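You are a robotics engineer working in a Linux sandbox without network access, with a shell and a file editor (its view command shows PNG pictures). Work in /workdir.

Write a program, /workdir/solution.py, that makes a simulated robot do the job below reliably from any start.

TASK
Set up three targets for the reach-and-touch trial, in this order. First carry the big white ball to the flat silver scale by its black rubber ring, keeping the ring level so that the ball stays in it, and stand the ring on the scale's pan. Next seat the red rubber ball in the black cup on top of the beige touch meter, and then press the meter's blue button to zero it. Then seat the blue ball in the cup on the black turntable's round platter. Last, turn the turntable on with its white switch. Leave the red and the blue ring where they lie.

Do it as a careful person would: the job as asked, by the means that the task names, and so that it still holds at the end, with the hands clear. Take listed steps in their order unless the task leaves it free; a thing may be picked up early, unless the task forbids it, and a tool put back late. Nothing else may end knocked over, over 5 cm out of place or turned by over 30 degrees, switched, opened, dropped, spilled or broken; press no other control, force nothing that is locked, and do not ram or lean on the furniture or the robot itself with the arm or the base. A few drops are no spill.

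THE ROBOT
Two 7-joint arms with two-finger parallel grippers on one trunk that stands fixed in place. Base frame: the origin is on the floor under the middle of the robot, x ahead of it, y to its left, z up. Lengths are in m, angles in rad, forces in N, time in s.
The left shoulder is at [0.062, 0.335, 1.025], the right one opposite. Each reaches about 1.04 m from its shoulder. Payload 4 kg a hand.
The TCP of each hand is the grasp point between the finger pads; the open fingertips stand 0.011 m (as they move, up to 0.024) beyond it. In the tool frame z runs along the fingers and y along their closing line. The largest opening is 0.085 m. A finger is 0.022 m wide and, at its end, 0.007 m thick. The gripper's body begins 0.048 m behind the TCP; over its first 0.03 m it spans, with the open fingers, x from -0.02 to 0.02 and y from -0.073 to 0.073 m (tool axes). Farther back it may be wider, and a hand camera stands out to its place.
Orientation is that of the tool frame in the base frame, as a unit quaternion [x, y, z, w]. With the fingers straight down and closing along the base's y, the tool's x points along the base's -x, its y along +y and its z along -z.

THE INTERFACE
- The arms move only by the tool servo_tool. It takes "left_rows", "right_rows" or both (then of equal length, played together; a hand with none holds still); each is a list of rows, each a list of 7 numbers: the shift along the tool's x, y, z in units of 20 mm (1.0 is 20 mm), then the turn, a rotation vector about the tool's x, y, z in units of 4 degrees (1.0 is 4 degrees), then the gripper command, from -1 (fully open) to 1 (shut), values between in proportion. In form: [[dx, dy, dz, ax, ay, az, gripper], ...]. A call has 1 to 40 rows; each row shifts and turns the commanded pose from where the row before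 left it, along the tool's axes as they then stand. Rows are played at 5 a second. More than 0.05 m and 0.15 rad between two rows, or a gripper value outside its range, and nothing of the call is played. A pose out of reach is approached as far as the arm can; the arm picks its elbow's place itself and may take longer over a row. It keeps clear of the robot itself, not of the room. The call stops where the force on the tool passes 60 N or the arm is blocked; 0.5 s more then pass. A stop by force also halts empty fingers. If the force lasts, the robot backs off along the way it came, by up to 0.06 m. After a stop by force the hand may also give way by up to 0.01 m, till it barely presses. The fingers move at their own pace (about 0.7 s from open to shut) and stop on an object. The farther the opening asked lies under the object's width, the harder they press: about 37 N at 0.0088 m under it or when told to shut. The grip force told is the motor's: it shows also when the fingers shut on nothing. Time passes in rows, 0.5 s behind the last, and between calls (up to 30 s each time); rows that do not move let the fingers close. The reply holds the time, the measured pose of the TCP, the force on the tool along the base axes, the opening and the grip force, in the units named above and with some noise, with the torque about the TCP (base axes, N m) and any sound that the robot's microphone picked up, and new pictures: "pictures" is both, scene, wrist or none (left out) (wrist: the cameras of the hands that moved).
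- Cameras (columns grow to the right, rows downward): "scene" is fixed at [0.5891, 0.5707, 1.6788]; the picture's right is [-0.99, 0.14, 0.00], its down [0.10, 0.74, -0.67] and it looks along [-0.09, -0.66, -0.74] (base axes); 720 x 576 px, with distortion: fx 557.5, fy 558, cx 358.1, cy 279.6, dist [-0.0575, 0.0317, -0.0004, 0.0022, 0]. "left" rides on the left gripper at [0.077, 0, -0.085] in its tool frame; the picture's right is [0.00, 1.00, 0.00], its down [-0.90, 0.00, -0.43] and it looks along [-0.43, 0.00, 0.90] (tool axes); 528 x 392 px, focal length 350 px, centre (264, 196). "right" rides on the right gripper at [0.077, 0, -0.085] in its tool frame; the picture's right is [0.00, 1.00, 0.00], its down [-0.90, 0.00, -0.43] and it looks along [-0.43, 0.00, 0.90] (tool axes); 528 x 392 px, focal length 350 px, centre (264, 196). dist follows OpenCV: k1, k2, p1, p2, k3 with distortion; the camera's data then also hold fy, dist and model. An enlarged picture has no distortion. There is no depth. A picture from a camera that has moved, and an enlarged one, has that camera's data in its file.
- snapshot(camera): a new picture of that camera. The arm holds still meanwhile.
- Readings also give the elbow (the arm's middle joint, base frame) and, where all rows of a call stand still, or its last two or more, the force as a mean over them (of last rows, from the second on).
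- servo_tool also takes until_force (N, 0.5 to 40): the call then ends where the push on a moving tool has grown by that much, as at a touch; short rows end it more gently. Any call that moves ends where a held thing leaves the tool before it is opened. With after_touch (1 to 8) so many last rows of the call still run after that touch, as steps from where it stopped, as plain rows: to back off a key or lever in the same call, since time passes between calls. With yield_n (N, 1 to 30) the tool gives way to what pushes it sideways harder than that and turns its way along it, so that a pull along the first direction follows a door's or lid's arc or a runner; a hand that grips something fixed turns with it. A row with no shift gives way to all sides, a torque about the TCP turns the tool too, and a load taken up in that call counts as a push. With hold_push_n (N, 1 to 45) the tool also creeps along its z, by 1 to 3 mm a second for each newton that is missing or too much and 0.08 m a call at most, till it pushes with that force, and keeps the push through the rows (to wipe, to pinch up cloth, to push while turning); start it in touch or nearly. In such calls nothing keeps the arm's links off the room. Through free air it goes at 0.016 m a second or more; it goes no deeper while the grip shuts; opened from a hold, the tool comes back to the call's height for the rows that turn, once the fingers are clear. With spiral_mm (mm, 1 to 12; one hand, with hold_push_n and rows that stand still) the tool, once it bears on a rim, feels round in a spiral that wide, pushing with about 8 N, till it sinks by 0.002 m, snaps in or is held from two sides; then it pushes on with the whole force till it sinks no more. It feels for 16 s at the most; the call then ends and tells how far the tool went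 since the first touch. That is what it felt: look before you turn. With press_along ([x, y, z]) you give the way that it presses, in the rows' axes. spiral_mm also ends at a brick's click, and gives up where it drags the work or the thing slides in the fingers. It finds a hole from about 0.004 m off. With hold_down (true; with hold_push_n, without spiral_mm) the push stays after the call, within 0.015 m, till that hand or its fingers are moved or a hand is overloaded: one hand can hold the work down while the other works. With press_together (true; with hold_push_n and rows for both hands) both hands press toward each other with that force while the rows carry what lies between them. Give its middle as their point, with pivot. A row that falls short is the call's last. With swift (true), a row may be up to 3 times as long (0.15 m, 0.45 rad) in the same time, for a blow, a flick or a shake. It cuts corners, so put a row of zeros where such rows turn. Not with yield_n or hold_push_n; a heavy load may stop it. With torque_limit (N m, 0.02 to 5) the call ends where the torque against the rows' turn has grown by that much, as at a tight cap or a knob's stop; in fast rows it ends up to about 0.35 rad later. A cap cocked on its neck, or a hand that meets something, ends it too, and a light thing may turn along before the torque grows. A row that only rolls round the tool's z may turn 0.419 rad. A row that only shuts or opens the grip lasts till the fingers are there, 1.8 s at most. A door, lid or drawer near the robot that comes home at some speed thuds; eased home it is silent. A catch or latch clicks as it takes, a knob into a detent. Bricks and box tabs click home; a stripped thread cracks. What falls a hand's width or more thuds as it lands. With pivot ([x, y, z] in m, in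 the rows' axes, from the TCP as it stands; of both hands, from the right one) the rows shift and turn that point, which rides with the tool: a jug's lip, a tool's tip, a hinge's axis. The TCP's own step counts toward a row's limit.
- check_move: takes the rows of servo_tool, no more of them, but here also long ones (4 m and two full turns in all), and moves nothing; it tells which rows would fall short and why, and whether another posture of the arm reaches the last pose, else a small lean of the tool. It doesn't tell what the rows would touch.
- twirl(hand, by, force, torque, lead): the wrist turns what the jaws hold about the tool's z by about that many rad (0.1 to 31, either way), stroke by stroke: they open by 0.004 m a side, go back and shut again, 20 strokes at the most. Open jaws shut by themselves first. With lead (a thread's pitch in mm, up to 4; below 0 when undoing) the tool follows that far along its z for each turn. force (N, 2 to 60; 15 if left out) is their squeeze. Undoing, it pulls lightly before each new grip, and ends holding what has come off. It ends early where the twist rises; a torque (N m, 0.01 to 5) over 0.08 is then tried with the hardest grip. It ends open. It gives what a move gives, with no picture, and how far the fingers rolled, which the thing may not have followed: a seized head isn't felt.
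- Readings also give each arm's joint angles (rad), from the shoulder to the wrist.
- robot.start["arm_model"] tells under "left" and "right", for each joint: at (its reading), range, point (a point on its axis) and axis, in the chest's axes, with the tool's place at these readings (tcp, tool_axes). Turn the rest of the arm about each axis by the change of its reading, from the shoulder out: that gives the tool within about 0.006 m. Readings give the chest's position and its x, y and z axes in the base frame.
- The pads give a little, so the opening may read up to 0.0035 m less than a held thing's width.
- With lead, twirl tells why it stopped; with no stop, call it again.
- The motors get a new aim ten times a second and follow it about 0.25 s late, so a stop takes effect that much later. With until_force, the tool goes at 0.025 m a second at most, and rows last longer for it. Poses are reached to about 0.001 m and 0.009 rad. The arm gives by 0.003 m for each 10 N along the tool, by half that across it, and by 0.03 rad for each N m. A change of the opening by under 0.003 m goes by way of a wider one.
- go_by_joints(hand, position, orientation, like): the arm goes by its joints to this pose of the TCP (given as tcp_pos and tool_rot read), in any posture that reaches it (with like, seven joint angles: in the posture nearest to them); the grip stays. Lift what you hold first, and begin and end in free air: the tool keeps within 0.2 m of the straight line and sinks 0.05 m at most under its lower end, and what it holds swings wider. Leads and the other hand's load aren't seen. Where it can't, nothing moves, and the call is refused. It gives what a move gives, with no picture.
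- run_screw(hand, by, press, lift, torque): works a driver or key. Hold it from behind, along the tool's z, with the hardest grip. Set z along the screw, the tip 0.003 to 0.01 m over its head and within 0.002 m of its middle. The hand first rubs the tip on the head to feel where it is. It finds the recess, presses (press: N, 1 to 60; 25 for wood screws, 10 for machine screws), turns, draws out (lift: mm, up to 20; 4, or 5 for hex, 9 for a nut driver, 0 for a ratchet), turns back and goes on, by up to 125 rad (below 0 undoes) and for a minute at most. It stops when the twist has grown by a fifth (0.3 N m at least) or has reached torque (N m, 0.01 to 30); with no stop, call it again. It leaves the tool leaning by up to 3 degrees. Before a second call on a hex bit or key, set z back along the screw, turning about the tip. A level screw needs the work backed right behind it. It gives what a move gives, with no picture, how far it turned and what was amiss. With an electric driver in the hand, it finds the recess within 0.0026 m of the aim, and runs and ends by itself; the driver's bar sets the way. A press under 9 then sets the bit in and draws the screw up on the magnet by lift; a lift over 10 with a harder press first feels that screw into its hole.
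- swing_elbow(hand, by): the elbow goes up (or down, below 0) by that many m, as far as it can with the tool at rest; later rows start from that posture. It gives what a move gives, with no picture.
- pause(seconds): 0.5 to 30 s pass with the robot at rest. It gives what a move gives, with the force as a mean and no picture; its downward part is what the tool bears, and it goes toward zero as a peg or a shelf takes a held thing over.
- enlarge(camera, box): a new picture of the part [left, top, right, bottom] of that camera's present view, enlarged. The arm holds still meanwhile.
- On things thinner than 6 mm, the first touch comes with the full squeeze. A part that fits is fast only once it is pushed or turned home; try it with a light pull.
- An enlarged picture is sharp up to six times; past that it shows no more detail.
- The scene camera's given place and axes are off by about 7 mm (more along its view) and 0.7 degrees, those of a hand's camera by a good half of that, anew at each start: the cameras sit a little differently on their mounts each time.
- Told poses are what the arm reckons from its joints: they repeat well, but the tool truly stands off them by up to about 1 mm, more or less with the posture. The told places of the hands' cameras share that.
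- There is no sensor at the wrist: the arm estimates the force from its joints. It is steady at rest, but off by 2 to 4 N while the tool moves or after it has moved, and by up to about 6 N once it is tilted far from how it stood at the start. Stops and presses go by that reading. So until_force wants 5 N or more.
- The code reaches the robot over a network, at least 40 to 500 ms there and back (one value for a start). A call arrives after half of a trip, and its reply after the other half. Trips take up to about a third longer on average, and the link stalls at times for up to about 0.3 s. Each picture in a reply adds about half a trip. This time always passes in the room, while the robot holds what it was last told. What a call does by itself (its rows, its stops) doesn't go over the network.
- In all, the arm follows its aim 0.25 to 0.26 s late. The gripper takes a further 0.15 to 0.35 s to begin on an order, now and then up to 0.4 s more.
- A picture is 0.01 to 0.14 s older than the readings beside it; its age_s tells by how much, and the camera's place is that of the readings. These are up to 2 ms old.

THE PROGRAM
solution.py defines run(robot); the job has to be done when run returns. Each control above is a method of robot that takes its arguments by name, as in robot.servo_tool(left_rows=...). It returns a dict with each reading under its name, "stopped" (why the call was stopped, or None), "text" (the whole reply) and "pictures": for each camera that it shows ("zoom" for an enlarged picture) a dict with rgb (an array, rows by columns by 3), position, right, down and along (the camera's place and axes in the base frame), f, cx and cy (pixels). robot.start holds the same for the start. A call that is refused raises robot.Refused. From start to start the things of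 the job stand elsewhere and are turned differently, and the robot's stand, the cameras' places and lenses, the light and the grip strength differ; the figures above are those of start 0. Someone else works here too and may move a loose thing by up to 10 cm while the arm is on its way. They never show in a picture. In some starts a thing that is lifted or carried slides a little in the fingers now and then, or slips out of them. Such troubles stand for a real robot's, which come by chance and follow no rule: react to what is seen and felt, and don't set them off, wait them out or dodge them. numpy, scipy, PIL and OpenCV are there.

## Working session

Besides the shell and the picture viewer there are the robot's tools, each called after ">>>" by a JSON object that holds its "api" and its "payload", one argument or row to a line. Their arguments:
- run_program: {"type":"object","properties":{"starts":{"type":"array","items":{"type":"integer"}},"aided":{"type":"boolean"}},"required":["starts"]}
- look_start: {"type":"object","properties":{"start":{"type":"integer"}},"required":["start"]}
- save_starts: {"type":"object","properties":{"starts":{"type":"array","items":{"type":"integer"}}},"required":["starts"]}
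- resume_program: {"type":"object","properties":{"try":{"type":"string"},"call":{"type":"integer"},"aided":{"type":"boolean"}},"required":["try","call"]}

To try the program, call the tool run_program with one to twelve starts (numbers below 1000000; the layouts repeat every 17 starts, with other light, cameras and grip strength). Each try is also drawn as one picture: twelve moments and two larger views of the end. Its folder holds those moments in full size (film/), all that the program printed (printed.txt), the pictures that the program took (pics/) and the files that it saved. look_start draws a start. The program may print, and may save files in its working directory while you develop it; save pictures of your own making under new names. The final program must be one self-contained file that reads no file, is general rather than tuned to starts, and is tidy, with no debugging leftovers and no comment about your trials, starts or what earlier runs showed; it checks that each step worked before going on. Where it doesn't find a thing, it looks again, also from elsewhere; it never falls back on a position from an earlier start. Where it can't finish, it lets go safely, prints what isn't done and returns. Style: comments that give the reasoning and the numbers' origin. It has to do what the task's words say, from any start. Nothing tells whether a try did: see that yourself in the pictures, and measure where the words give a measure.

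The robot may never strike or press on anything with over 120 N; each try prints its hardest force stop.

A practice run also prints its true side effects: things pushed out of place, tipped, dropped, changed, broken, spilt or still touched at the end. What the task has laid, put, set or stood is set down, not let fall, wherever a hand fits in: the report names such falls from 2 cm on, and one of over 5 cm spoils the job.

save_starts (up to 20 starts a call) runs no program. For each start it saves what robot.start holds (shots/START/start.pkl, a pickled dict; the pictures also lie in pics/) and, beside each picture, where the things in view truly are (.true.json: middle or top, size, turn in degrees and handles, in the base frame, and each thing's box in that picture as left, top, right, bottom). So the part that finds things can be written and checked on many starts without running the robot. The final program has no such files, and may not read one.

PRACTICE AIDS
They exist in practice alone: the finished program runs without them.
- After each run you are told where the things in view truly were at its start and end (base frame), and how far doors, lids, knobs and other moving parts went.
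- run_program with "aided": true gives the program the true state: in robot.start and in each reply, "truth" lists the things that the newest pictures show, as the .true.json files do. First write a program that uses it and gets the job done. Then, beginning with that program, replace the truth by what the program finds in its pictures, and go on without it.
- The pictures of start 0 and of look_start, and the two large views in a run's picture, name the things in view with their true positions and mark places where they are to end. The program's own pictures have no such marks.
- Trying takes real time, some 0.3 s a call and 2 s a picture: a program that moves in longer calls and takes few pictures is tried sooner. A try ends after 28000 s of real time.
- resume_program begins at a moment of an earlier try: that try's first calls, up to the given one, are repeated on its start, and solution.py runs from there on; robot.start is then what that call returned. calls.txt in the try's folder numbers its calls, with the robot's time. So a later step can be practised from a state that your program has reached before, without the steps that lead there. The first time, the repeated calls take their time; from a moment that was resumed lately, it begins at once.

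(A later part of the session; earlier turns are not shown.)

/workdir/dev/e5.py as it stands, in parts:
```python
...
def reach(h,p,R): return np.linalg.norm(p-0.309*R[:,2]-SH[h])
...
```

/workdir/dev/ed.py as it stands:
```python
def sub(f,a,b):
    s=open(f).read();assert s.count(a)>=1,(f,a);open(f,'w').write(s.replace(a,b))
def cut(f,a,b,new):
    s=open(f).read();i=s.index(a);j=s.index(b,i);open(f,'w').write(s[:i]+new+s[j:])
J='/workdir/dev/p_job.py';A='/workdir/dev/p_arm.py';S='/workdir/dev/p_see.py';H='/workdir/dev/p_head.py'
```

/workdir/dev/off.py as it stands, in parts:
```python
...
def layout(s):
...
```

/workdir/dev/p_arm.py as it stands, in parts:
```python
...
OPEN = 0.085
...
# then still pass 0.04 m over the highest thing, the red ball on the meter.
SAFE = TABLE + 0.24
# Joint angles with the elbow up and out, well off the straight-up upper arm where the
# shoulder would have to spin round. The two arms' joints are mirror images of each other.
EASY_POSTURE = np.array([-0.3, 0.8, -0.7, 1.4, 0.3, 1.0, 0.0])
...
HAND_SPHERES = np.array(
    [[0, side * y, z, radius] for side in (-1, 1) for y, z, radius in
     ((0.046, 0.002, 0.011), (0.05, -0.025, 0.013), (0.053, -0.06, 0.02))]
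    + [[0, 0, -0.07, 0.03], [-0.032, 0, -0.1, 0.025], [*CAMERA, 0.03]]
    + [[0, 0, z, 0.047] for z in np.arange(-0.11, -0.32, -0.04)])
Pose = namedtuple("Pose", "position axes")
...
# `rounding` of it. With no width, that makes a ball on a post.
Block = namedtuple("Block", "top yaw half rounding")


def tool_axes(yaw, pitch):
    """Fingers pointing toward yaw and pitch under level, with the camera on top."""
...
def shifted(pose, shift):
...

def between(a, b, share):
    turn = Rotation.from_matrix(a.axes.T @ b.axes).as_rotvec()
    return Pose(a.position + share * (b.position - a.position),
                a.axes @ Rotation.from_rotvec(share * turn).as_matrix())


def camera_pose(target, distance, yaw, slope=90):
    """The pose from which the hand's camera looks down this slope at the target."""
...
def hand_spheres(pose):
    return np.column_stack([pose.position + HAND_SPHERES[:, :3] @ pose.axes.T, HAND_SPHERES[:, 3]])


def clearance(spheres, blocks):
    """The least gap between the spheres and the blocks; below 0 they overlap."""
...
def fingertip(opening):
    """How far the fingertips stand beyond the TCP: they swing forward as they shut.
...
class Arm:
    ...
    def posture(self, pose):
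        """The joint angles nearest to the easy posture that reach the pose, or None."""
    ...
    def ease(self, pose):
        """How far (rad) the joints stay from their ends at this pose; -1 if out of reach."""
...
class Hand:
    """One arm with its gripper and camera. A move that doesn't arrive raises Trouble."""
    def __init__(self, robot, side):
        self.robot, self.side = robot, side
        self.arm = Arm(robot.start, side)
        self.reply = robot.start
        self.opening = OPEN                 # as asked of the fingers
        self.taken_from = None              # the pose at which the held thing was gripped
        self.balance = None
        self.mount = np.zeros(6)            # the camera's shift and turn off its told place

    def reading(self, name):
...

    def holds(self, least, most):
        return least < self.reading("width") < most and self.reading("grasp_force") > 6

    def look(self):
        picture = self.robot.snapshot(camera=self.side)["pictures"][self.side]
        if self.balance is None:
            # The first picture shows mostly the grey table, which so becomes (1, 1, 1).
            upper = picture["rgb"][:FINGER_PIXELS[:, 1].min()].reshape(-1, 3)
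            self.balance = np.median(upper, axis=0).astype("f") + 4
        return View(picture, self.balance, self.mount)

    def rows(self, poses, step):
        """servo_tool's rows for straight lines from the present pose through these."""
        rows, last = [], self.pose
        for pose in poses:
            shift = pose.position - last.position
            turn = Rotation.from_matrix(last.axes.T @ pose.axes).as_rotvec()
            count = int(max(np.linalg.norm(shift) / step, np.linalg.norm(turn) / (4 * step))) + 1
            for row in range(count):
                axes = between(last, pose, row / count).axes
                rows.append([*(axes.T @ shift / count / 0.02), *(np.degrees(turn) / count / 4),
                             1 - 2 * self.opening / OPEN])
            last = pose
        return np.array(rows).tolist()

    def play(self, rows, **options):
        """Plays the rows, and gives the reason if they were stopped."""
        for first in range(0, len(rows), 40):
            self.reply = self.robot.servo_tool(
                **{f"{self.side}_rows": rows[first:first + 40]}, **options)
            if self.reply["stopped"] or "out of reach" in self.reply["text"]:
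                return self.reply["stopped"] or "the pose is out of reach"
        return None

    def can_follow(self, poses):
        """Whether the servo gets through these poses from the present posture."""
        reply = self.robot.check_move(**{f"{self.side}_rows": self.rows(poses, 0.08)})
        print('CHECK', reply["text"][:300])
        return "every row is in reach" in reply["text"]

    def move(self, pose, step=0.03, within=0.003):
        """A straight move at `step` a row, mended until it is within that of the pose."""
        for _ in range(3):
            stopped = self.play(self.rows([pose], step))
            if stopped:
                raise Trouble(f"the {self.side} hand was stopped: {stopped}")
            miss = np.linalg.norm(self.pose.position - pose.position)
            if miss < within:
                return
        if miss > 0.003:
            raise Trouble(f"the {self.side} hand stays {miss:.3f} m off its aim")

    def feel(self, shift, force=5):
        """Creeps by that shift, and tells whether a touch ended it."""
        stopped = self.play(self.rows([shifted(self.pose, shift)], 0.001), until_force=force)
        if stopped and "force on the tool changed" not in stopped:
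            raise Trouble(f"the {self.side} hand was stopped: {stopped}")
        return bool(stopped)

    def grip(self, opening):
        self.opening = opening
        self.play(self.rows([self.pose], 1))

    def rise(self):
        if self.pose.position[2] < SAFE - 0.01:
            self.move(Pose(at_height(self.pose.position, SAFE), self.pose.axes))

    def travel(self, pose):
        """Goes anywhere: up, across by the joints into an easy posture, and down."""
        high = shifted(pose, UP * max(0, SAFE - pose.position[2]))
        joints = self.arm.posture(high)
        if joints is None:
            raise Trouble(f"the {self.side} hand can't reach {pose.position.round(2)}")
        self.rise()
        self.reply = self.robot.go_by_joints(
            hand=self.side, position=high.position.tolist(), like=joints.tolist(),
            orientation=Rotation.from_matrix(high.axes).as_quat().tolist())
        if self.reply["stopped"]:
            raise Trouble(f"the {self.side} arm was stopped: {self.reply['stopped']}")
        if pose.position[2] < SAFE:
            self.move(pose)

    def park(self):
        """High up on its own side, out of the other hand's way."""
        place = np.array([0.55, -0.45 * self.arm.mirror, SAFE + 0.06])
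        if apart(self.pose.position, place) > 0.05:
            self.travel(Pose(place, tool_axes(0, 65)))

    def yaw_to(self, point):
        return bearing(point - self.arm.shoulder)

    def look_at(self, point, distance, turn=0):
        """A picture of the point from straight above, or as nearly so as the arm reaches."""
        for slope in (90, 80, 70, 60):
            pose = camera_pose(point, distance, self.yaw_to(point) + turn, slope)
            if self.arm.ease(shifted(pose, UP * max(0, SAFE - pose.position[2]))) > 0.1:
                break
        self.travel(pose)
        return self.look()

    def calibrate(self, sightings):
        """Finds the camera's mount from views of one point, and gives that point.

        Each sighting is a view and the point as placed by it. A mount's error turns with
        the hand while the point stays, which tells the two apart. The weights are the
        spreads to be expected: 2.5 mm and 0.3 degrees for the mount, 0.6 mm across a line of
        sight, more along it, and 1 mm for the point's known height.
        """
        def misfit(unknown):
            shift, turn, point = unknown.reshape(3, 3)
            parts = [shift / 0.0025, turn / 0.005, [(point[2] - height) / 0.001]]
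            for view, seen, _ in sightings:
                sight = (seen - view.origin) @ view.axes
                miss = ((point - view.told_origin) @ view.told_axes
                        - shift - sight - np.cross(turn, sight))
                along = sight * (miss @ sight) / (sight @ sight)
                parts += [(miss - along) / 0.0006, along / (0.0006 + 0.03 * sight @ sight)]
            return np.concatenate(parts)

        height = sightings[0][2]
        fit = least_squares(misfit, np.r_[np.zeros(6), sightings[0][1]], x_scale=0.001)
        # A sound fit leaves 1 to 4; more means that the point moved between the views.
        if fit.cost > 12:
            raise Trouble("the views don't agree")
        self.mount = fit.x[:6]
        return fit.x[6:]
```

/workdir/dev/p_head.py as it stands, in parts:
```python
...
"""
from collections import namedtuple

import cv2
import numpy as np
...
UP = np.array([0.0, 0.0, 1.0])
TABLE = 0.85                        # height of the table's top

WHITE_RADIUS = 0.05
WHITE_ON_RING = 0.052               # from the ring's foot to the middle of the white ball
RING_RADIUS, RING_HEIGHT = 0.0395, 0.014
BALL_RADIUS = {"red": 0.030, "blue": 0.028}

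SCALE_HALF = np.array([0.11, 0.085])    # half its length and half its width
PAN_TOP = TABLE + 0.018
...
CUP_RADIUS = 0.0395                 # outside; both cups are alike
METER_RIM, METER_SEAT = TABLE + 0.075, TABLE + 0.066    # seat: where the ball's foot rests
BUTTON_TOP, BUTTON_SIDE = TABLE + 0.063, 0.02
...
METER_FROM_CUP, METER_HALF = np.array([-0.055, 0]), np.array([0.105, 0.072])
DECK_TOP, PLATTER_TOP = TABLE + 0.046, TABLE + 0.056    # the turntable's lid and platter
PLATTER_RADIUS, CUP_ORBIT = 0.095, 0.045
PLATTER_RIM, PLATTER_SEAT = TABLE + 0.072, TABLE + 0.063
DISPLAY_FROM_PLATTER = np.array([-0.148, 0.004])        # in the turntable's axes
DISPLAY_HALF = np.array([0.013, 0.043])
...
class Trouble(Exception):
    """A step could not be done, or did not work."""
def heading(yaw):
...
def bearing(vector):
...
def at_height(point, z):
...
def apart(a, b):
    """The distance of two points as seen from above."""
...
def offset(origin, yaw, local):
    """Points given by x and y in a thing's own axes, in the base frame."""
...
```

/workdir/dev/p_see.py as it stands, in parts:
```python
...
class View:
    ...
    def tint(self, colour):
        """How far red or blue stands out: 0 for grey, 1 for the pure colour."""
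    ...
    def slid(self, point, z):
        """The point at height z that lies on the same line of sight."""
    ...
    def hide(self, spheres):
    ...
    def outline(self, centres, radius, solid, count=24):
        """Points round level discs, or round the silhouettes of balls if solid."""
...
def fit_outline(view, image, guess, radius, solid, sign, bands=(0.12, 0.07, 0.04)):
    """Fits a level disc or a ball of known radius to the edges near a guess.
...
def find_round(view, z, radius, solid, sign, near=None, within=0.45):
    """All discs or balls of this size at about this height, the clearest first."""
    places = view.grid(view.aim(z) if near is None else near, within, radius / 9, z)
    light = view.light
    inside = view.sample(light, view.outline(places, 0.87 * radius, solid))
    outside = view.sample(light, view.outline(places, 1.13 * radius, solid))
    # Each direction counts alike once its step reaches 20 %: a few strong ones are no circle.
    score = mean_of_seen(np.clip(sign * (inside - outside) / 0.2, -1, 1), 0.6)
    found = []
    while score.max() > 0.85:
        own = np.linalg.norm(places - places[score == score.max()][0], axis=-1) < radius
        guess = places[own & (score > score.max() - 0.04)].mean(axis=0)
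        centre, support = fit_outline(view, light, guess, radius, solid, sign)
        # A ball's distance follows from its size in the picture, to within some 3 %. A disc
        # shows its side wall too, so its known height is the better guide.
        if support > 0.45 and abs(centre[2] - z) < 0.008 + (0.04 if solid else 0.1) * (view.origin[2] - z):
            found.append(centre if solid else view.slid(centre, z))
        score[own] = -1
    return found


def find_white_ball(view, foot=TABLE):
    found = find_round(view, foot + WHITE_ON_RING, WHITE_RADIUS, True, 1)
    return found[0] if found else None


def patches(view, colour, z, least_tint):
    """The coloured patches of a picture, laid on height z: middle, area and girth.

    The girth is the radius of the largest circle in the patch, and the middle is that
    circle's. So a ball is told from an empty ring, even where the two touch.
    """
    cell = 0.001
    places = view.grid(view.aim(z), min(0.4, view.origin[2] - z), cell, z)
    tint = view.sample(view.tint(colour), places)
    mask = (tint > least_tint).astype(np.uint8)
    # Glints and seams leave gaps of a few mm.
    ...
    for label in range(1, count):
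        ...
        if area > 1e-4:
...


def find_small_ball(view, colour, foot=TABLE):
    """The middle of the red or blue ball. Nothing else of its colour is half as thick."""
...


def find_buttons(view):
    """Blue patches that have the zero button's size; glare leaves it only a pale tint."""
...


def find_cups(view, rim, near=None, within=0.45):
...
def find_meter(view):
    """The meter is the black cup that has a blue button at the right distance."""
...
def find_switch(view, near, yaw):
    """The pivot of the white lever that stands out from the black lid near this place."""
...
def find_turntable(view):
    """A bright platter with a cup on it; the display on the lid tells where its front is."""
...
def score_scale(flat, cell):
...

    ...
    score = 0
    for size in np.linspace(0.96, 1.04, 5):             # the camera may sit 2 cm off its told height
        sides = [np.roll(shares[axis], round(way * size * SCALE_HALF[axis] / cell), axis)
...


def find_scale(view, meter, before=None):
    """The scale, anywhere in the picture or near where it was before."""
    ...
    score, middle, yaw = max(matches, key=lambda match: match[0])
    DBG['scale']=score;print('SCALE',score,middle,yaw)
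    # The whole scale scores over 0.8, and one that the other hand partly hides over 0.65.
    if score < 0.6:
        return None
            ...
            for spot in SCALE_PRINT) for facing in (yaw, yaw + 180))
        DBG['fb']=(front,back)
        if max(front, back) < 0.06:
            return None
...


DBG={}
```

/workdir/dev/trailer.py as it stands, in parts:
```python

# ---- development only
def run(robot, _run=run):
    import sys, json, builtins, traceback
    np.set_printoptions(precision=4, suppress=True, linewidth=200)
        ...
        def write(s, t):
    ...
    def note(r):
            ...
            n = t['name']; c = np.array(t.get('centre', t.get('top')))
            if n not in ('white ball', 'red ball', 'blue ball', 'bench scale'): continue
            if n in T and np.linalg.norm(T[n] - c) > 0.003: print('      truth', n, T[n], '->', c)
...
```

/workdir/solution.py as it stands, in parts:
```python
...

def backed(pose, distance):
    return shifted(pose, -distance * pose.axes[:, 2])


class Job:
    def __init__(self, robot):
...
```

```bash
cd /workdir && mkdir -p dev/old && cp dev/p_*.py dev/old/ && cat > /tmp/e.py <<'EOF'
exec(open('/workdir/dev/ed.py').read())
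# ---- seeing
sub(S,"""    DBG['scale']=score;print('SCALE',score,middle,yaw)
    # The whole scale scores over 0.8, and one that the other hand partly hides over 0.65.
    if score < 0.6:""","""    trace('SCALE', round(float(score), 2), middle, yaw)
    # The whole scale scores 0.75 to 0.9; partly hidden by the other hand, 0.65 or more.
    if score < (0.7 if before is None else 0.6):""")
sub(S,"        DBG['fb']=(front,back)\n","")
sub(S,"DBG={}\n","")
sub(S,"""    for size in np.linspace(0.96, 1.04, 5):             # the camera may sit 2 cm off its told height""",
"""    for size in np.linspace(0.96, 1.04, 5):             # a camera 2 cm off its told height""")
sub(S,"""        if support > 0.45 and abs(centre[2] - z) < 0.008 + (0.04 if solid else 0.1) * (view.origin[2] - z):""",
"""        slack = 0.015 + (0.04 if solid else 0.09) * (view.origin[2] - z)
        if support > 0.45 and abs(centre[2] - z) < slack:""")
cut(S,'def find_white_ball','def patches','''def find_white_ball(view, floor):
    found = find_round(view, floor + WHITE_ON_RING, RADIUS["white"], True, 1)
    return found[0] if found else None


''')
s=open(S).read()
a=s.index('def find_small_ball');b=s.index('def find_buttons')
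s=s[:a]+s[a:b].replace('foot=TABLE','floor').replace('foot +','floor +').replace('BALL_RADIUS','RADIUS')+s[b:]
open(S,'w').write(s)
# ---- head
sub(H,'from collections import namedtuple\n','from collections import namedtuple\nfrom itertools import cycle\n')
sub(H,'WHITE_RADIUS = 0.05\n','RADIUS = {"white": 0.05, "red": 0.03, "blue": 0.028}\n')
sub(H,'BALL_RADIUS = {"red": 0.030, "blue": 0.028}\n','')
sub(H,"METER_RIM, METER_SEAT =","METER_TOP = TABLE + 0.051\nMETER_RIM, METER_SEAT =")
sub(H,"DISPLAY_FROM_PLATTER = np.array([-0.148, 0.004])        # in the turntable's axes","DECK_FROM_PLATTER, DECK_HALF = np.array([-0.036, 0]), np.array([0.14, 0.104])\nDISPLAY_FROM_PLATTER = np.array([-0.148, 0.004])")
# ---- arm
sub(A,'''Block = namedtuple("Block", "top yaw half rounding")
''','''Block = namedtuple("Block", "top yaw half rounding")
# A held ball: the pose at which it was gripped, and its middle in the tool's axes.
Load = namedtuple("Load", "name home middle")
''')
sub(A,'''def between(a, b, share):''','''def backed(pose, distance):
    return shifted(pose, -distance * pose.axes[:, 2])


def between(a, b, share):''')
sub(A,'''    return np.column_stack([pose.position + HAND_SPHERES[:, :3] @ pose.axes.T, HAND_SPHERES[:, 3]])''',
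'''    centres = pose.position + HAND_SPHERES[:, :3] @ pose.axes.T
    return np.column_stack([centres, HAND_SPHERES[:, 3]])''')
sub(A,'''        self.taken_from = None              # the pose at which the held thing was gripped
        self.balance = None
''','''        self.load = None
        self.balance = None                 # the table's colour as this camera shows it
''')
cut(A,'    def holds(self','    def look(self)','''    def holds(self):
        """Fingers that are asked for an opening press only while something is between."""
        return self.load is not None and self.reading("grasp_force") > 3

    def load_at(self, pose):
        """A sphere round the load with the hand at this pose, 5 mm wider for its sliding."""
        if not self.holds():
            raise Trouble(f"the {self.side} hand has lost its load")
        return np.r_[pose.position + pose.axes @ self.load.middle, RADIUS[self.load.name] + 0.005]

''')
cut(A,'    def can_follow','    def feel(','''    def move(self, pose, step=0.03, within=0.003, **options):
        """A straight move at `step` a row, mended until it is within that of the pose."""
        for _ in range(3):
            stopped = self.play(self.rows([pose], step), **options)
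            if stopped:
                raise Trouble(f"the {self.side} hand was stopped: {stopped}")
            miss = np.linalg.norm(self.pose.position - pose.position)
            if miss < within:
                return
        if miss > 0.003:
            raise Trouble(f"the {self.side} hand stays {miss:.3f} m off its aim")

''')
cut(A,'    def rows(self','    def play(','''    def rows(self, pose, step):
        """servo_tool's rows for the straight line from the present pose to this one."""
        start = self.pose
        shift = pose.position - start.position
        turn = Rotation.from_matrix(start.axes.T @ pose.axes).as_rotvec()
        count = int(max(np.linalg.norm(shift) / step, np.linalg.norm(turn) / (4 * step))) + 1
        return [[*(shift @ between(start, pose, row / count).axes / count / 0.02).tolist(),
                 *(np.degrees(turn) / count / 4).tolist(), float(1 - 2 * self.opening / OPEN)]
                for row in range(count)]

''')
sub(A,'self.rows([pose], step)','self.rows(pose, step)')
sub(A,'self.rows([shifted(self.pose, shift)], 0.001)','self.rows(shifted(self.pose, shift), 0.001)')
cut(A,'    def grip(self','        joints = self.arm.posture(high)','''    def grip(self, opening):
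        self.opening = opening
        self.play(self.rows(self.pose, 1))

    def take(self, name, middle, opening, widths):
        """Shuts the fingers, and tells whether they press on something of such a width."""
        self.grip(opening)
        self.load = Load(name, self.pose, (middle - self.pose.position) @ self.pose.axes)
        return widths[0] < self.reading("width") < widths[1] and self.reading("grasp_force") > 6

    def release(self):
        """Opens the fingers, and draws them back the way they point."""
        self.grip(OPEN)
        self.load = None
        self.move(backed(self.pose, WITHDRAW), 0.01)

    def overhead(self, pose):
        """The pose raised to the safe height, and drawn in as far as the arm's reach asks."""
        high = shifted(pose, UP * max(0, SAFE - pose.position[2]))
        nearer = (shifted(high, -way * heading(self.yaw_to(pose.position)))
                  for way in np.arange(0, 0.15, 0.02))
        return next((there for there in nearer if self.arm.ease(there) > 0.1), high)

    def rise(self):
        if self.pose.position[2] < SAFE - 0.01:
            self.move(self.overhead(self.pose))

    def travel(self, pose):
        """Goes anywhere: up, across by the joints into an easy posture, and down."""
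        high = self.overhead(pose)
''')
sub(A,'''        if pose.position[2] < SAFE:
            self.move(pose)''','''        if np.linalg.norm(high.position - pose.position) > 0.001:
            self.move(pose)''')
sub(A,'''        for slope in (90, 80, 70, 60):''','''        for slope in (90, 80, 70, 60, 50):''')
sub(A,'''SAFE = TABLE + 0.24
''','''SAFE = TABLE + 0.24
WITHDRAW = 0.045                            # back along the fingers, this frees them of a thing
''')
sub(A,'def calibrate(self, sightings):','def calibrate(self, sightings, height):')
cut(A,'''        spreads to be expected''','''                sight = (seen''','''        spreads to be expected: for the mount 3.5 mm across its view, 6 mm along it and 0.35
        degrees; for a sighting 0.6 mm across it and more along it; 1 mm for the known height.
        """
        def misfit(unknown):
            shift, turn, point = unknown.reshape(3, 3)
            parts = [shift / [0.0035, 0.0035, 0.006], turn / 0.006, [(point[2] - height) / 0.001]]
            for view, seen in sightings:
''')
sub(A,'''        height = sightings[0][2]
''','')
sub(A,'''        # A sound fit leaves 1 to 4; more means that the point moved between the views.
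        if fit.cost > 12:''','''        trace('CAL', fit.x[6:], fit.x[:6], round(fit.cost, 1))
        # A sound fit leaves a cost of a few units; far more means that the point has moved.
        if fit.cost > 25:''')
EOF
python /tmp/e.py
cat > dev/p_job.py <<'EOF'
# ---------------------------------------------------------------------------- the job

TRIES = 4                           # of each step

# Where the cameras go, 0.48 m over the table, until all things are found. One picture
# covers about 0.5 by 0.7 m; together they cover all that the arms reach.
STATIONS = [("left", 0.68, 0.15), ("right", 0.66, -0.20), ("right", 0.41, -0.05),
            ("left", 0.41, 0.18), ("right", 0.46, -0.36), ("left", 0.46, 0.45),
            ("right", 0.74, -0.40), ("left", 0.74, 0.42), ("right", 0.56, 0.0)]

# The ball overhangs the ring, so the fingers come from the side, as flat as the box under
# the gripper allows. Their tips stop 6 mm short of the ring's middle: 3 mm farther they
# would squeeze the ball, 3 mm less and they would slip off the ring.
RING_PITCH, RING_SHORT = 26, 0.006
RING_SQUEEZE = 0.070                # 10 N or more on the 79 mm ring
RING_HELD = (0.0725, 0.0785)        # openings read on the ring; more is the ball
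SKIM = 0.0008                       # the fingers' lower corners over the table
ON_PAN = 0.025                      # this near the pan's middle, the whole ring is on the pan

# From the TCP to the middle of a gripped ball. The pads, which swing forward, are then centred
# on a small ball. The white one is wider than they open: their tips meet it at 0.0373 and
# hold it by friction, but pushed on much farther they would stay wedged on it.
DEPTH = {"white": 0.0362, "red": 0.0105, "blue": 0.0105}


def ring_pose(foot, yaw, short=RING_SHORT):
    """The pose that grips a ring standing at foot.

    The fingers are 22 mm wide, and their slanting tips meet the ring 13 mm over its foot.
    """
    axes = tool_axes(yaw, RING_PITCH)
    corner = foot + SKIM * UP - heading(yaw) * (short + 0.013 * np.tan(np.radians(RING_PITCH)))
    return Pose(corner + 0.011 * axes[:, 0] - fingertip(0.078) * axes[:, 2], axes)


class Job:
    def __init__(self, robot):
        self.robot = robot
        self.left, self.right = Hand(robot, "left"), Hand(robot, "right")
        self.known = {}                     # each thing as it was last seen
        self.ring = None                    # where the hand last left the black ring
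        self.watch_yaws = cycle((-55, -80))

    def other(self, hand):
        return self.left if hand is self.right else self.right

    # ------------------------------------------------------------------------ finding

    def floor_under(self, point):
        """The device that a ball at this place lies on, if any, and the height of its foot."""
        meter, turntable, scale = (self.known[name] for name in ("meter", "turntable", "scale"))

        def over(origin, yaw, middle, half):
            away = point - offset(origin, yaw, middle)
            return np.all(np.abs([away @ heading(yaw), away @ heading(yaw + 90)]) < half)

        floors = [(apart(point, meter.cup) < CUP_RADIUS, "meter", METER_SEAT),
                  (over(meter.cup, meter.yaw, METER_FROM_CUP, METER_HALF), "meter", METER_TOP),
                  (apart(point, turntable.cup) < CUP_RADIUS, "turntable", PLATTER_SEAT),
                  (apart(point, turntable.platter) < PLATTER_RADIUS, "turntable", PLATTER_TOP),
                  (over(turntable.platter, turntable.yaw, DECK_FROM_PLATTER, DECK_HALF),
                   "turntable", DECK_TOP),
                  (over(scale.middle, scale.yaw, [0, 0], SCALE_HALF), "scale", PAN_TOP)]
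        return next(((name, z) for under, name, z in floors if under), (None, TABLE))

    def blocks(self, *but):
        """What stands on the table, for keeping clear of it; a device counts with its controls."""
        blocks = []
        for name, thing in self.known.items():
            if name in ("meter", "turntable"):
                blocks.append(Block(thing.cup, 0, [0, 0], 0)._replace(half=[0.036, 0.036]))
            if name in but:
                continue
            if name == "meter":
                top = offset(at_height(thing.cup, BUTTON_TOP), thing.yaw, METER_FROM_CUP)
                blocks.append(Block(top, thing.yaw, METER_HALF, 0))
            elif name == "turntable":
                top = offset(at_height(thing.platter, PLATTER_RIM), thing.yaw, DECK_FROM_PLATTER)
                blocks.append(Block(top, thing.yaw, DECK_HALF, 0))
            elif name == "scale":
                blocks.append(Block(thing.middle, thing.yaw, SCALE_HALF, 0))
            else:
                blocks += [Block(thing, 0, [0, 0], RADIUS[name]),
                           Block(at_height(thing, TABLE + RING_HEIGHT), 0, [0.035, 0.035], 0)]
        return blocks

    def find(self, name, view):
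        """The named thing as this picture shows it, or None."""
        if name == "meter":
            return find_meter(view)
        if name == "turntable":
            return find_turntable(view)
        if name == "scale":
            return find_scale(view, self.known.get("meter"))
        floor = self.floor_under(self.known[name])[1] if name in self.known else TABLE
        if name == "white":
            return find_white_ball(view, floor)
        return find_small_ball(view, name, floor)

    def survey(self, near=None):
        """Looks from one station after another, nearest first, until every thing has a place."""
        def missing():
            return [name for name in ("meter", "turntable", "scale", *RADIUS)
                    if name not in self.known]

        for side, x, y in sorted(STATIONS, key=lambda s: 0 if near is None else apart(s[1:], near)):
            if not missing():
                break
            hand = getattr(self, side)
            station = camera_pose(np.array([x, y, TABLE]), 0.48, 0)
            if apart(self.other(hand).pose.position, station.position) < 0.27:
                self.other(hand).park()
            hand.travel(station)
            view = hand.look()
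            for name in missing():
                found = self.find(name, view)
                if found is not None:
                    self.known[name] = found
        if missing():
            raise Trouble("not found anywhere: " + ", ".join(missing()))

    def look_closely(self, hand, name):
        """A view of a ball from straight above it.

        If the ball isn't there, the hand looks again turned, and then all over the table.
        """
        misses = 0
        for _ in range(7):
            last = self.known[name]
            view = hand.look_at(last, 0.28, 25 * (misses % 2))
            ball = self.find(name, view)
            if ball is None:
                misses += 1
                if misses % 2 == 0:
                    self.survey(near=self.known.pop(name))
                    self.other(hand).park()
                continue
            self.known[name] = ball
            if apart(ball, last) < 0.03 and self.floor_under(ball) == self.floor_under(last):
                return view
        raise Trouble(f"the {name} ball can't be made out from close by")

    def look_again(self, hand, name, sightings=None):
        """Makes sure that a ball is still in its place, and makes that place surer.

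        With a list of earlier sightings, all of them together mend the camera's mount too.
        """
        view = hand.look()
        ball, last = self.find(name, view), self.known[name]
        if ball is None or apart(ball, last) > 0.02:
            raise Trouble(f"the {name} ball isn't where it was")
        floor = self.floor_under(last)[1]
        if sightings is None:
            self.known[name] = view.slid(ball, floor + RADIUS[name])
        else:
            sightings.append((view, ball))
            self.known[name] = hand.calibrate(
                sightings, floor + (WHITE_ON_RING if name == "white" else RADIUS[name]))
        return self.known[name]

    def sight(self, hand, name):
        """Two sightings of a ball in its ring, with the hand turned between them."""
        sightings = [(self.look_closely(hand, name), self.known[name])]
        ball = self.known[name]
        turned = [camera_pose(ball, 0.22, hand.yaw_to(ball) + turn * hand.arm.mirror, slope)
                  for slope in (90, 75) for turn in (-50, 50, -30, 30)]
        hand.move(next((pose for pose in turned if hand.arm.ease(pose) > 0.25), hand.pose))
        self.look_again(hand, name, sightings)
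        return sightings

    def find_things(self):
        """The cameras sit up to 1 cm off their told places, which each one has to learn."""
        self.survey()
        self.sight(self.right, "red")
        self.sight(self.left, "blue")

    # ------------------------------------------------------------------------ handling

    def roomiest(self, hand, options, blocks):
        """Of options (drawback, pose, ...), the one with most room to things and joints' ends.

        2 cm and 0.4 rad are room enough, also where the hand comes and goes; with that much,
        the drawback decides.
        """
        def room(pose):
            return min(min(1, clearance(hand_spheres(there), blocks) / 0.02,
                           hand.arm.ease(there) / 0.4) for there in (pose, backed(pose, WITHDRAW)))

        best = max(options, key=lambda option: room(option[1]) - option[0])
        trace('ROOM', best[0], best[1].position, bearing(best[1].axes[:, 2]), room(best[1]))
        if room(best[1]) < 0.1:
            raise Trouble(f"there is no room for the {hand.side} hand")
        return best

    def pick_ball(self, hand, name):
        """Grips a ball from above, looking at it twice more on the way."""
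        ball, radius = self.known[name], RADIUS[name]
        # A pitch of 72 puts the camera over the ball, where a ring doesn't shift its outline.
        options = [(abs(turn) / 3600 + (72 - pitch) / 100,
                    backed(Pose(ball, tool_axes(hand.yaw_to(ball) + turn, pitch)), DEPTH[name]))
                   for turn in range(-90, 91, 15) for pitch in (72, 62, 52, 42)]
        pose = self.roomiest(hand, options, self.blocks(name, self.floor_under(ball)[0]))[1]
        hand.travel(hand.overhead(backed(pose, 0.07)))
        self.look_again(hand, name)
        hand.move(backed(pose, 0.07), 0.025)
        ball = self.look_again(hand, name)
        hand.move(backed(Pose(ball, pose.axes), DEPTH[name]), within=0.001, until_force=15)
        # Asking for 8 mm under its width gives nearly the full squeeze.
        width = min(2 * radius, OPEN)
        held = hand.take(name, ball, width - 0.008, (width - 0.004, width + 0.003))
        trace('PICK', name, ball, hand.load.middle, hand.reading("width"), hand.reading("grasp_force"))
        if not held:
            raise Trouble(f"the fingers get no hold on the {name} ball")

    def pose_to_put(self, hand, goal):
        """The pose that has the held ball at the goal, as steep as the arm easily reaches."""
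        for pitch in range(72, 39, -4):
            axes = tool_axes(hand.yaw_to(goal), pitch)
            pose = Pose(goal - axes @ hand.load.middle, axes)
            if hand.arm.ease(shifted(pose, 0.04 * UP)) > 0.25:
                break
        return pose

    def carry(self, hand, goal):
        """Lifts the load until it clears all things by 15 mm, and takes it to the goal."""
        start, blocks = hand.pose, self.blocks(hand.load.name)
        for z in np.arange(min(SAFE, max(start.position[2], goal.position[2])), SAFE + 0.01, 0.005):
            ends = [Pose(at_height(pose.position, z), pose.axes) for pose in (start, goal)]
            way = [between(*ends, share) for share in np.linspace(0, 1, 25)]
            if all(clearance(np.vstack([hand_spheres(pose), hand.load_at(pose)]), blocks) > 0.015
                   for pose in way):
                break
        trace('CARRY z', z)
        if z > start.position[2] + 0.002:
            hand.move(ends[0], 0.01)
        hand.move(ends[1], 0.02)

    def set_down(self, hand, pose, unsure):
        """Lowers the load until it bears, within `unsure` of the pose, and lets go."""
        hand.move(shifted(pose, (unsure + 0.008) * UP), 0.01, within=0.0015)
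        # The force reading wanders, so a touch counts only where there is something to touch.
        for _ in range(4):
            touched = hand.feel(UP * (pose.position[2] - unsure - 0.004 - hand.pose.position[2]))
            if not touched or hand.pose.position[2] < pose.position[2] + unsure:
                break
        trace('DOWN', touched, hand.pose.position - pose.position)
        if not touched:
            raise Trouble(f"nothing bears the {hand.side} hand's load")
        hand.release()

    def let_go(self):
        """Puts back whatever a hand still holds, and lifts both hands clear."""
        for hand in (self.left, self.right):
            try:
                if hand.holds():
                    if apart(hand.pose.position, hand.load.home.position) > 0.005:
                        self.carry(hand, shifted(hand.load.home, 0.02 * UP))
                    self.set_down(hand, hand.load.home, 0.008)
                elif hand.load is not None:
                    # A lost thing is looked for first where it fell.
                    name = hand.load.name
                    self.known[name] = at_height(hand.pose.position, self.known[name][2])
                    hand.release()
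                elif hand.pose.position[2] < TABLE + 0.14:
                    hand.move(backed(hand.pose, WITHDRAW), 0.01)
                hand.rise()
                if hand.opening < OPEN:
                    hand.grip(OPEN)
            except (Trouble, self.robot.Refused) as trouble:
                print(f"The {hand.side} hand isn't clear: {trouble}")

    # ------------------------------------------------------------------------ white ball

    def face_scale(self):
        """Posts the left camera by the scale, at another place each time."""
        self.left.travel(camera_pose(self.known["scale"].pan, 0.45, next(self.watch_yaws), 63))

    def watch_scale(self, *hidden):
        """The pan as the left camera sees it now, with the spheres that hide it left out."""
        view = self.left.look()
        view.hide([*hand_spheres(self.right.pose), *hidden])
        scale = find_scale(view, self.known["meter"], self.known.pop("scale"))
        if scale is None:
            raise Trouble("the scale isn't where it was")
        self.known["scale"] = scale
        return scale.pan

    def place_on_pan(self):
        """The ring's place on the pan, and the hand's yaw there.

        The hand stays on the right, out of the left camera's sight line. The pan is 6 cm
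        wider than the ring, which may stand a little aside if that gives the hand room.
        """
        places = [(abs(yaw - 55) / 3600 + 25 * abs(aside),
                   self.known["scale"].pan + aside * heading(yaw + 90), yaw)
                  for yaw in range(40, 116, 5) for aside in (-0.016, -0.008, 0, 0.008, 0.016)]
        return self.roomiest(self.right, [(drawback, ring_pose(foot, yaw), foot, yaw)
                                          for drawback, foot, yaw in places],
                             self.blocks("white", "scale"))[2:]

    def grip_ring(self, sightings):
        """Grips the ring under the white ball, and gives how far short of its middle."""
        hand = self.right
        device, floor = self.floor_under(self.known["white"])

        def look_again():
            return at_height(self.look_again(hand, "white", sightings), floor)

        # Near the yaw that it will have on the pan, the hand has little to turn on the way.
        foot = at_height(self.known["white"], floor)
        yaw = self.roomiest(hand, [(abs(yaw - 55) / 3600, ring_pose(foot, yaw), yaw)
                                   for yaw in range(-45, 116, 5)], self.blocks("white", device))[2]
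        hand.travel(hand.overhead(ring_pose(foot, yaw, 0.06)))
        hand.move(shifted(ring_pose(look_again(), yaw, 0.06), 0.07 * UP), 0.025)
        # The grip's height must be right to a millimetre, so feel for the table beside the
        # ring. Open fingers are shorter than gripping ones and touch it 2 mm lower.
        beside = ring_pose(look_again(), yaw, WITHDRAW)
        hand.move(shifted(beside, 0.004 * UP), until_force=15)
        touched = hand.feel(-0.011 * UP)
        level = touched * np.clip(hand.pose.position[2] - beside.position[2] + 0.002, -0.002, 0.002)
        trace('LEVEL', level)
        hand.move(shifted(beside, (level + 0.002) * UP))
        foot = look_again() + level * UP

        short = RING_SHORT
        for _ in range(4):
            hand.move(ring_pose(foot, yaw, short), 0.008, within=0.0007)
            held = hand.take("white", self.known["white"], RING_SQUEEZE, RING_HELD)
            trace('RING', short, hand.pose.position - ring_pose(foot, yaw, short).position, hand.reading("width"), hand.reading("grasp_force"))
            if held:
                return short
            short += 0.004 if hand.reading("width") > RING_HELD[1] else -0.003
            hand.grip(OPEN)
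        raise Trouble("the fingers get no hold on the ring")

    def carry_ring(self, sightings):
        """The right camera sees little but the ball, so the left one watches the scale."""
        hand = self.right
        pan = self.watch_scale()
        place = self.place_on_pan()
        short = self.grip_ring(sightings)

        def scale_stays():
            return apart(self.watch_scale(hand.load_at(hand.pose)), pan) < 0.01

        for _ in range(4):
            put = ring_pose(*place, short)
            self.carry(hand, shifted(put, 0.02 * UP))
            if scale_stays():
                hand.move(shifted(put, 0.02 * UP), 0.012)
                if scale_stays():
                    break
            pan, place = self.known["scale"].pan, self.place_on_pan()
        else:
            raise Trouble("the scale doesn't stay in its place")
        self.set_down(hand, put, 0.005)
        self.known["white"] = place[0] + WHITE_ON_RING * UP

    def put_ball_back(self):
        """If the ring lies empty where the hand left it, puts the white ball into it again."""
        hand = self.right
        self.left.park()
        top = at_height(self.ring, self.floor_under(self.ring)[1] + RING_HEIGHT)
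        for turn in (0, 25):
            view = hand.look_at(top, 0.3, turn)
            rings = [ring for ring in find_round(view, top[2], RING_RADIUS, False, -1, top, 0.15)
                     if all(apart(ring, self.known[name]) > 0.04 for name in ("red", "blue"))]
            if rings:
                break
        else:
            return
        floor = self.floor_under(rings[0])[1]
        self.ring = view.slid(rings[0], floor + RING_HEIGHT)
        trace('EMPTY RING', self.ring)
        self.look_closely(hand, "white")
        self.pick_ball(hand, "white")
        # Feeling for the seat would wedge the ball, so the hand stops 2 mm over it.
        seat = at_height(self.ring, floor + WHITE_ON_RING)
        put = self.pose_to_put(hand, seat + 0.002 * UP)
        self.carry(hand, shifted(put, 0.025 * UP))
        hand.move(put, within=0.001, until_force=10)
        hand.release()
        self.known["white"] = seat
        self.look_again(hand, "white")

    def weigh_white_ball(self):
        self.survey()
        if self.ring is not None:
            self.put_ball_back()
        if apart(self.known["white"], self.known["scale"].pan) > ON_PAN:
            sightings = self.sight(self.right, "white")
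            self.face_scale()
            try:
                self.carry_ring(sightings)
            finally:
                self.ring = self.right.pose.position
        else:
            self.face_scale()
        self.right.rise()

        expected = self.known["white"]
        pan = self.watch_scale([*expected, RADIUS["white"]])
        # Against the polished pan the ball's edge may be the brighter or the darker side.
        view = self.left.look()
        ball, support = fit_outline(view, view.light, expected, RADIUS["white"], True, 0,
                                    (0.25, 0.12, 0.06))
        trace('ONPAN', support, ball - expected, ball - pan)
        if support < 0.45 or abs(ball[2] - expected[2]) > 0.03:
            raise Trouble("the white ball isn't seen where it was put")
        self.known["white"] = view.slid(ball, expected[2])
        if apart(self.known["white"], pan) > ON_PAN:
            raise Trouble("the white ball isn't on the pan")

    # ------------------------------------------------------------------------ small balls

    def seat_ball(self, hand, name, device, rim, seat):
        radius = RADIUS[name]
        self.survey()
        self.other(hand).park()
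        self.look_closely(hand, name)
        cup = self.known[device].cup
        if apart(self.known[name], cup) < 0.015:
            return
        self.pick_ball(hand, name)
        # 6 cm short of the cup, the camera sees it over the ball.
        put = self.pose_to_put(hand, at_height(cup, seat + radius))
        self.carry(hand, shifted(put, 0.035 * UP - 0.06 * heading(hand.yaw_to(cup))))
        view, load = hand.look(), hand.load_at(hand.pose)
        ball, support = fit_outline(view, view.tint(name), load[:3], radius, True, 1,
                                    (0.35, 0.15, 0.06))
        view.hide([[*ball, load[3]]])
        cups = find_cups(view, rim, cup, 0.03)
        if support < 0.45 or not cups:
            raise Trouble(f"the {name} ball and its cup aren't both seen")
        # The ball may have slid in the fingers: the picture tells how far sideways, and the
        # touch will tell how far down.
        goal = at_height(cups[0], seat + radius)
        put = shifted(hand.pose, goal - view.slid(ball, load[2]))
        trace('CUP', cup, cups[0], ball - load[:3], support)
        hand.move(shifted(put, 0.035 * UP), 0.02)
        self.set_down(hand, put, 0.012)

        self.known[name] = goal
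        hand.move(backed(hand.pose, 0.06))
        if apart(self.look_again(hand, name), goal) > 0.012:
            raise Trouble(f"the {name} ball isn't seen in the cup")
        trace('SEATED', self.known[name] - goal)

    def seat_red_ball(self):
        self.seat_ball(self.right, "red", "meter", METER_RIM, METER_SEAT)

    def seat_blue_ball(self):
        self.seat_ball(self.left, "blue", "turntable", PLATTER_RIM, PLATTER_SEAT)

    # ------------------------------------------------------------------------ controls

    def zero_meter(self):
        hand, rough = self.right, self.known["meter"].button
        for turn in (0, 25, -25):
            buttons = [button for button in find_buttons(hand.look_at(rough, 0.24, turn))
                       if apart(button, rough) < 0.025]
            if buttons:
                break
        else:
            raise Trouble("the zero button isn't seen from close by")
        trace('BUTTON', rough, buttons)
        # The shut fingers lean a little, for reach. Their lowest edge, 11 mm off the tool's
        # axis, comes down 2 mm before the button's middle.
        axes = tool_axes(hand.yaw_to(rough), 78)
        touch = Pose(buttons[0] - fingertip(0) * axes[:, 2] + 0.009 * axes[:, 0], axes)
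        hand.grip(0)
        hand.move(shifted(touch, 0.008 * UP), 0.02, within=0.0015)
        # The button sinks 4 mm under a few N and clicks near the bottom.
        hand.feel(-0.018 * UP, force=10)
        clicked = "click" in hand.reply["text"]
        trace('PRESS', clicked, hand.pose.position - touch.position)
        hand.move(shifted(touch, 0.03 * UP))
        hand.grip(OPEN)
        if not clicked:
            raise Trouble("the zero button didn't click")

    def platter_turns(self):
        """Whether the blue ball goes round the platter's middle, as it does in its cup."""
        hand, platter = self.left, self.known["turntable"].platter
        views = [hand.look_at(platter, 0.32)]
        self.robot.pause(seconds=0.7)
        views.append(hand.look())
        balls = [find_small_ball(view, "blue", PLATTER_SEAT) for view in views]
        trace('TURNS', balls, platter)
        if any(ball is None or abs(apart(ball, platter) - CUP_ORBIT) > 0.02 for ball in balls):
            raise Trouble("the blue ball isn't seen on the platter")
        return apart(*balls) > 0.006

    def switch_on(self):
        hand, turntable = self.left, self.known["turntable"]
        for turn in (0, 25, -25):
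            pivot = find_switch(hand.look_at(turntable.switch, 0.24, turn),
                                turntable.switch, turntable.yaw)
            if pivot is not None:
                break
        else:
            raise Trouble("the white switch isn't seen from close by")
        trace('SWITCH', turntable.switch, pivot)
        # The lever leans 14 mm forward and stands 18 mm high. The shut fingers come down
        # 28 mm before its pivot, to 10 mm over the lid, and push it back.
        backward, axes = heading(turntable.yaw), tool_axes(turntable.yaw, 82)
        corner = pivot - 0.028 * backward + 0.01 * UP
        ready = Pose(corner - fingertip(0) * axes[:, 2] - 0.011 * axes[:, 0], axes)
        hand.grip(0)
        hand.move(shifted(ready, 0.03 * UP))
        hand.move(ready, within=0.0015, until_force=15)
        hand.feel(0.033 * backward, force=10)
        trace('PUSH', "click" in hand.reply["text"], hand.pose.position - ready.position)
        hand.move(shifted(ready, 0.01 * backward + 0.03 * UP), 0.015)
        hand.grip(OPEN)
        if not self.platter_turns():
            raise Trouble("the platter doesn't turn")
        hand.park()


def run(robot):
    job = Job(robot)
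    steps = [("find the things", job.find_things),
             ("stand the white ball's ring on the scale", job.weigh_white_ball),
             ("seat the red ball on the meter", job.seat_red_ball),
             ("zero the meter", job.zero_meter),
             ("seat the blue ball on the turntable", job.seat_blue_ball),
             ("switch the turntable on", job.switch_on)]
    for number, (name, step) in enumerate(steps):
        # Each try of a step begins with empty hands and a fresh look.
        for _ in range(TRIES):
            try:
                step()
                print(f"Done: {name}")
                break
            except (Trouble, robot.Refused) as trouble:
                print(f"Trying to {name}: {trouble}")
                job.let_go()
        else:
            print("Not done: " + "; ".join(name for name, _ in steps[number:]))
            return
EOF
python - <<'EOF'
exec(open('/workdir/dev/ed.py').read())
sub(J,"Block(thing.cup, 0, [0, 0], 0)._replace(half=[0.036, 0.036])","Block(thing.cup, 0, [0.036, 0.036], 0)")
sub('/workdir/dev/trailer.py',"# ---- development only\n","# ---- development only\ntrace = print\n")
sub('/workdir/dev/trailer.py',"if n not in ('white ball', 'red ball', 'blue ball', 'bench scale'): continue","if n not in ('white ball', 'red ball', 'blue ball', 'bench scale', 'touch probe'): continue")
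EOF
cat > dev/build.sh <<'EOF'
#!/bin/bash
cd /workdir; cat dev/p_head.py dev/p_see.py dev/p_arm.py dev/p_job.py > solution.py
if [ "$1" = final ]; then sed -i '/^ *trace(/d' solution.py; else cat dev/trailer.py >> solution.py; fi
python -c "import ast;ast.parse(open('solution.py').read())"
EOF
dev/build.sh final; awk 'length>100{print FILENAME":"FNR": "length}' solution.py; python -m pyflakes solution.py 2>&1 | head; grep -n "WHITE_RADIUS\|BALL_RADIUS\|DBG\|taken_from" solution.py; dev/build.sh
cat > dev/t14.py <<'EOF'
import sys,pickle;sys.path.insert(0,'dev')
from off import *
exec(''.join(open(f'dev/p_{n}.py').read() for n in('head','see','arm','job')));trace=print
class R: start=pickle.load(open('shots/0/start.pkl','rb'))
j=Job(R)
for side,x,y in STATIONS:
    h=getattr(j,side);print(side,x,y,round(h.arm.ease(camera_pose(np.array([x,y,TABLE]),0.48,0)),2))
for s in (0,2,3,6,13):
    L=layout(s)
    print(s,[ (n,[round(float(h.arm.ease(camera_pose(L[n],0.22,h.yaw_to(L[n])+t*h.arm.mirror))),2) for t in(-50,50)]) for h,n in((j.right,'red'),(j.left,'blue'),(j.right,'white'))],[round(float(j.left.arm.ease(camera_pose(L['pan'],0.45,y,63))),2) for y in(-55,-80)])
EOF
python dev/t14.py
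```

```text
python3.13: No module named pyflakes
left 0.68 0.15 0.46
right 0.66 -0.2 0.58
right 0.41 -0.05 0.5
left 0.41 0.18 0.66
right 0.46 -0.36 0.71
left 0.46 0.45 0.67
right 0.74 -0.4 0.28
left 0.74 0.42 0.26
right 0.56 0.0 0.43
0 [('red', [0.84, 0.86]), ('blue', [0.78, 0.8]), ('white', [0.6, 0.58])] [0.54, 0.95]
2 [('red', [0.55, 0.57]), ('blue', [0.58, 0.6]), ('white', [0.86, 0.99])] [0.36, 0.67]
3 [('red', [0.59, 0.6]), ('blue', [0.49, 0.51]), ('white', [0.85, 0.98])] [0.35, 0.72]
6 [('red', [0.86, 0.88]), ('blue', [0.74, 0.76]), ('white', [0.58, 0.56])] [0.52, 0.94]
13 [('red', [0.72, 0.73]), ('blue', [0.61, 0.63]), ('white', [0.79, 0.82])] [0.32, 0.65]
```

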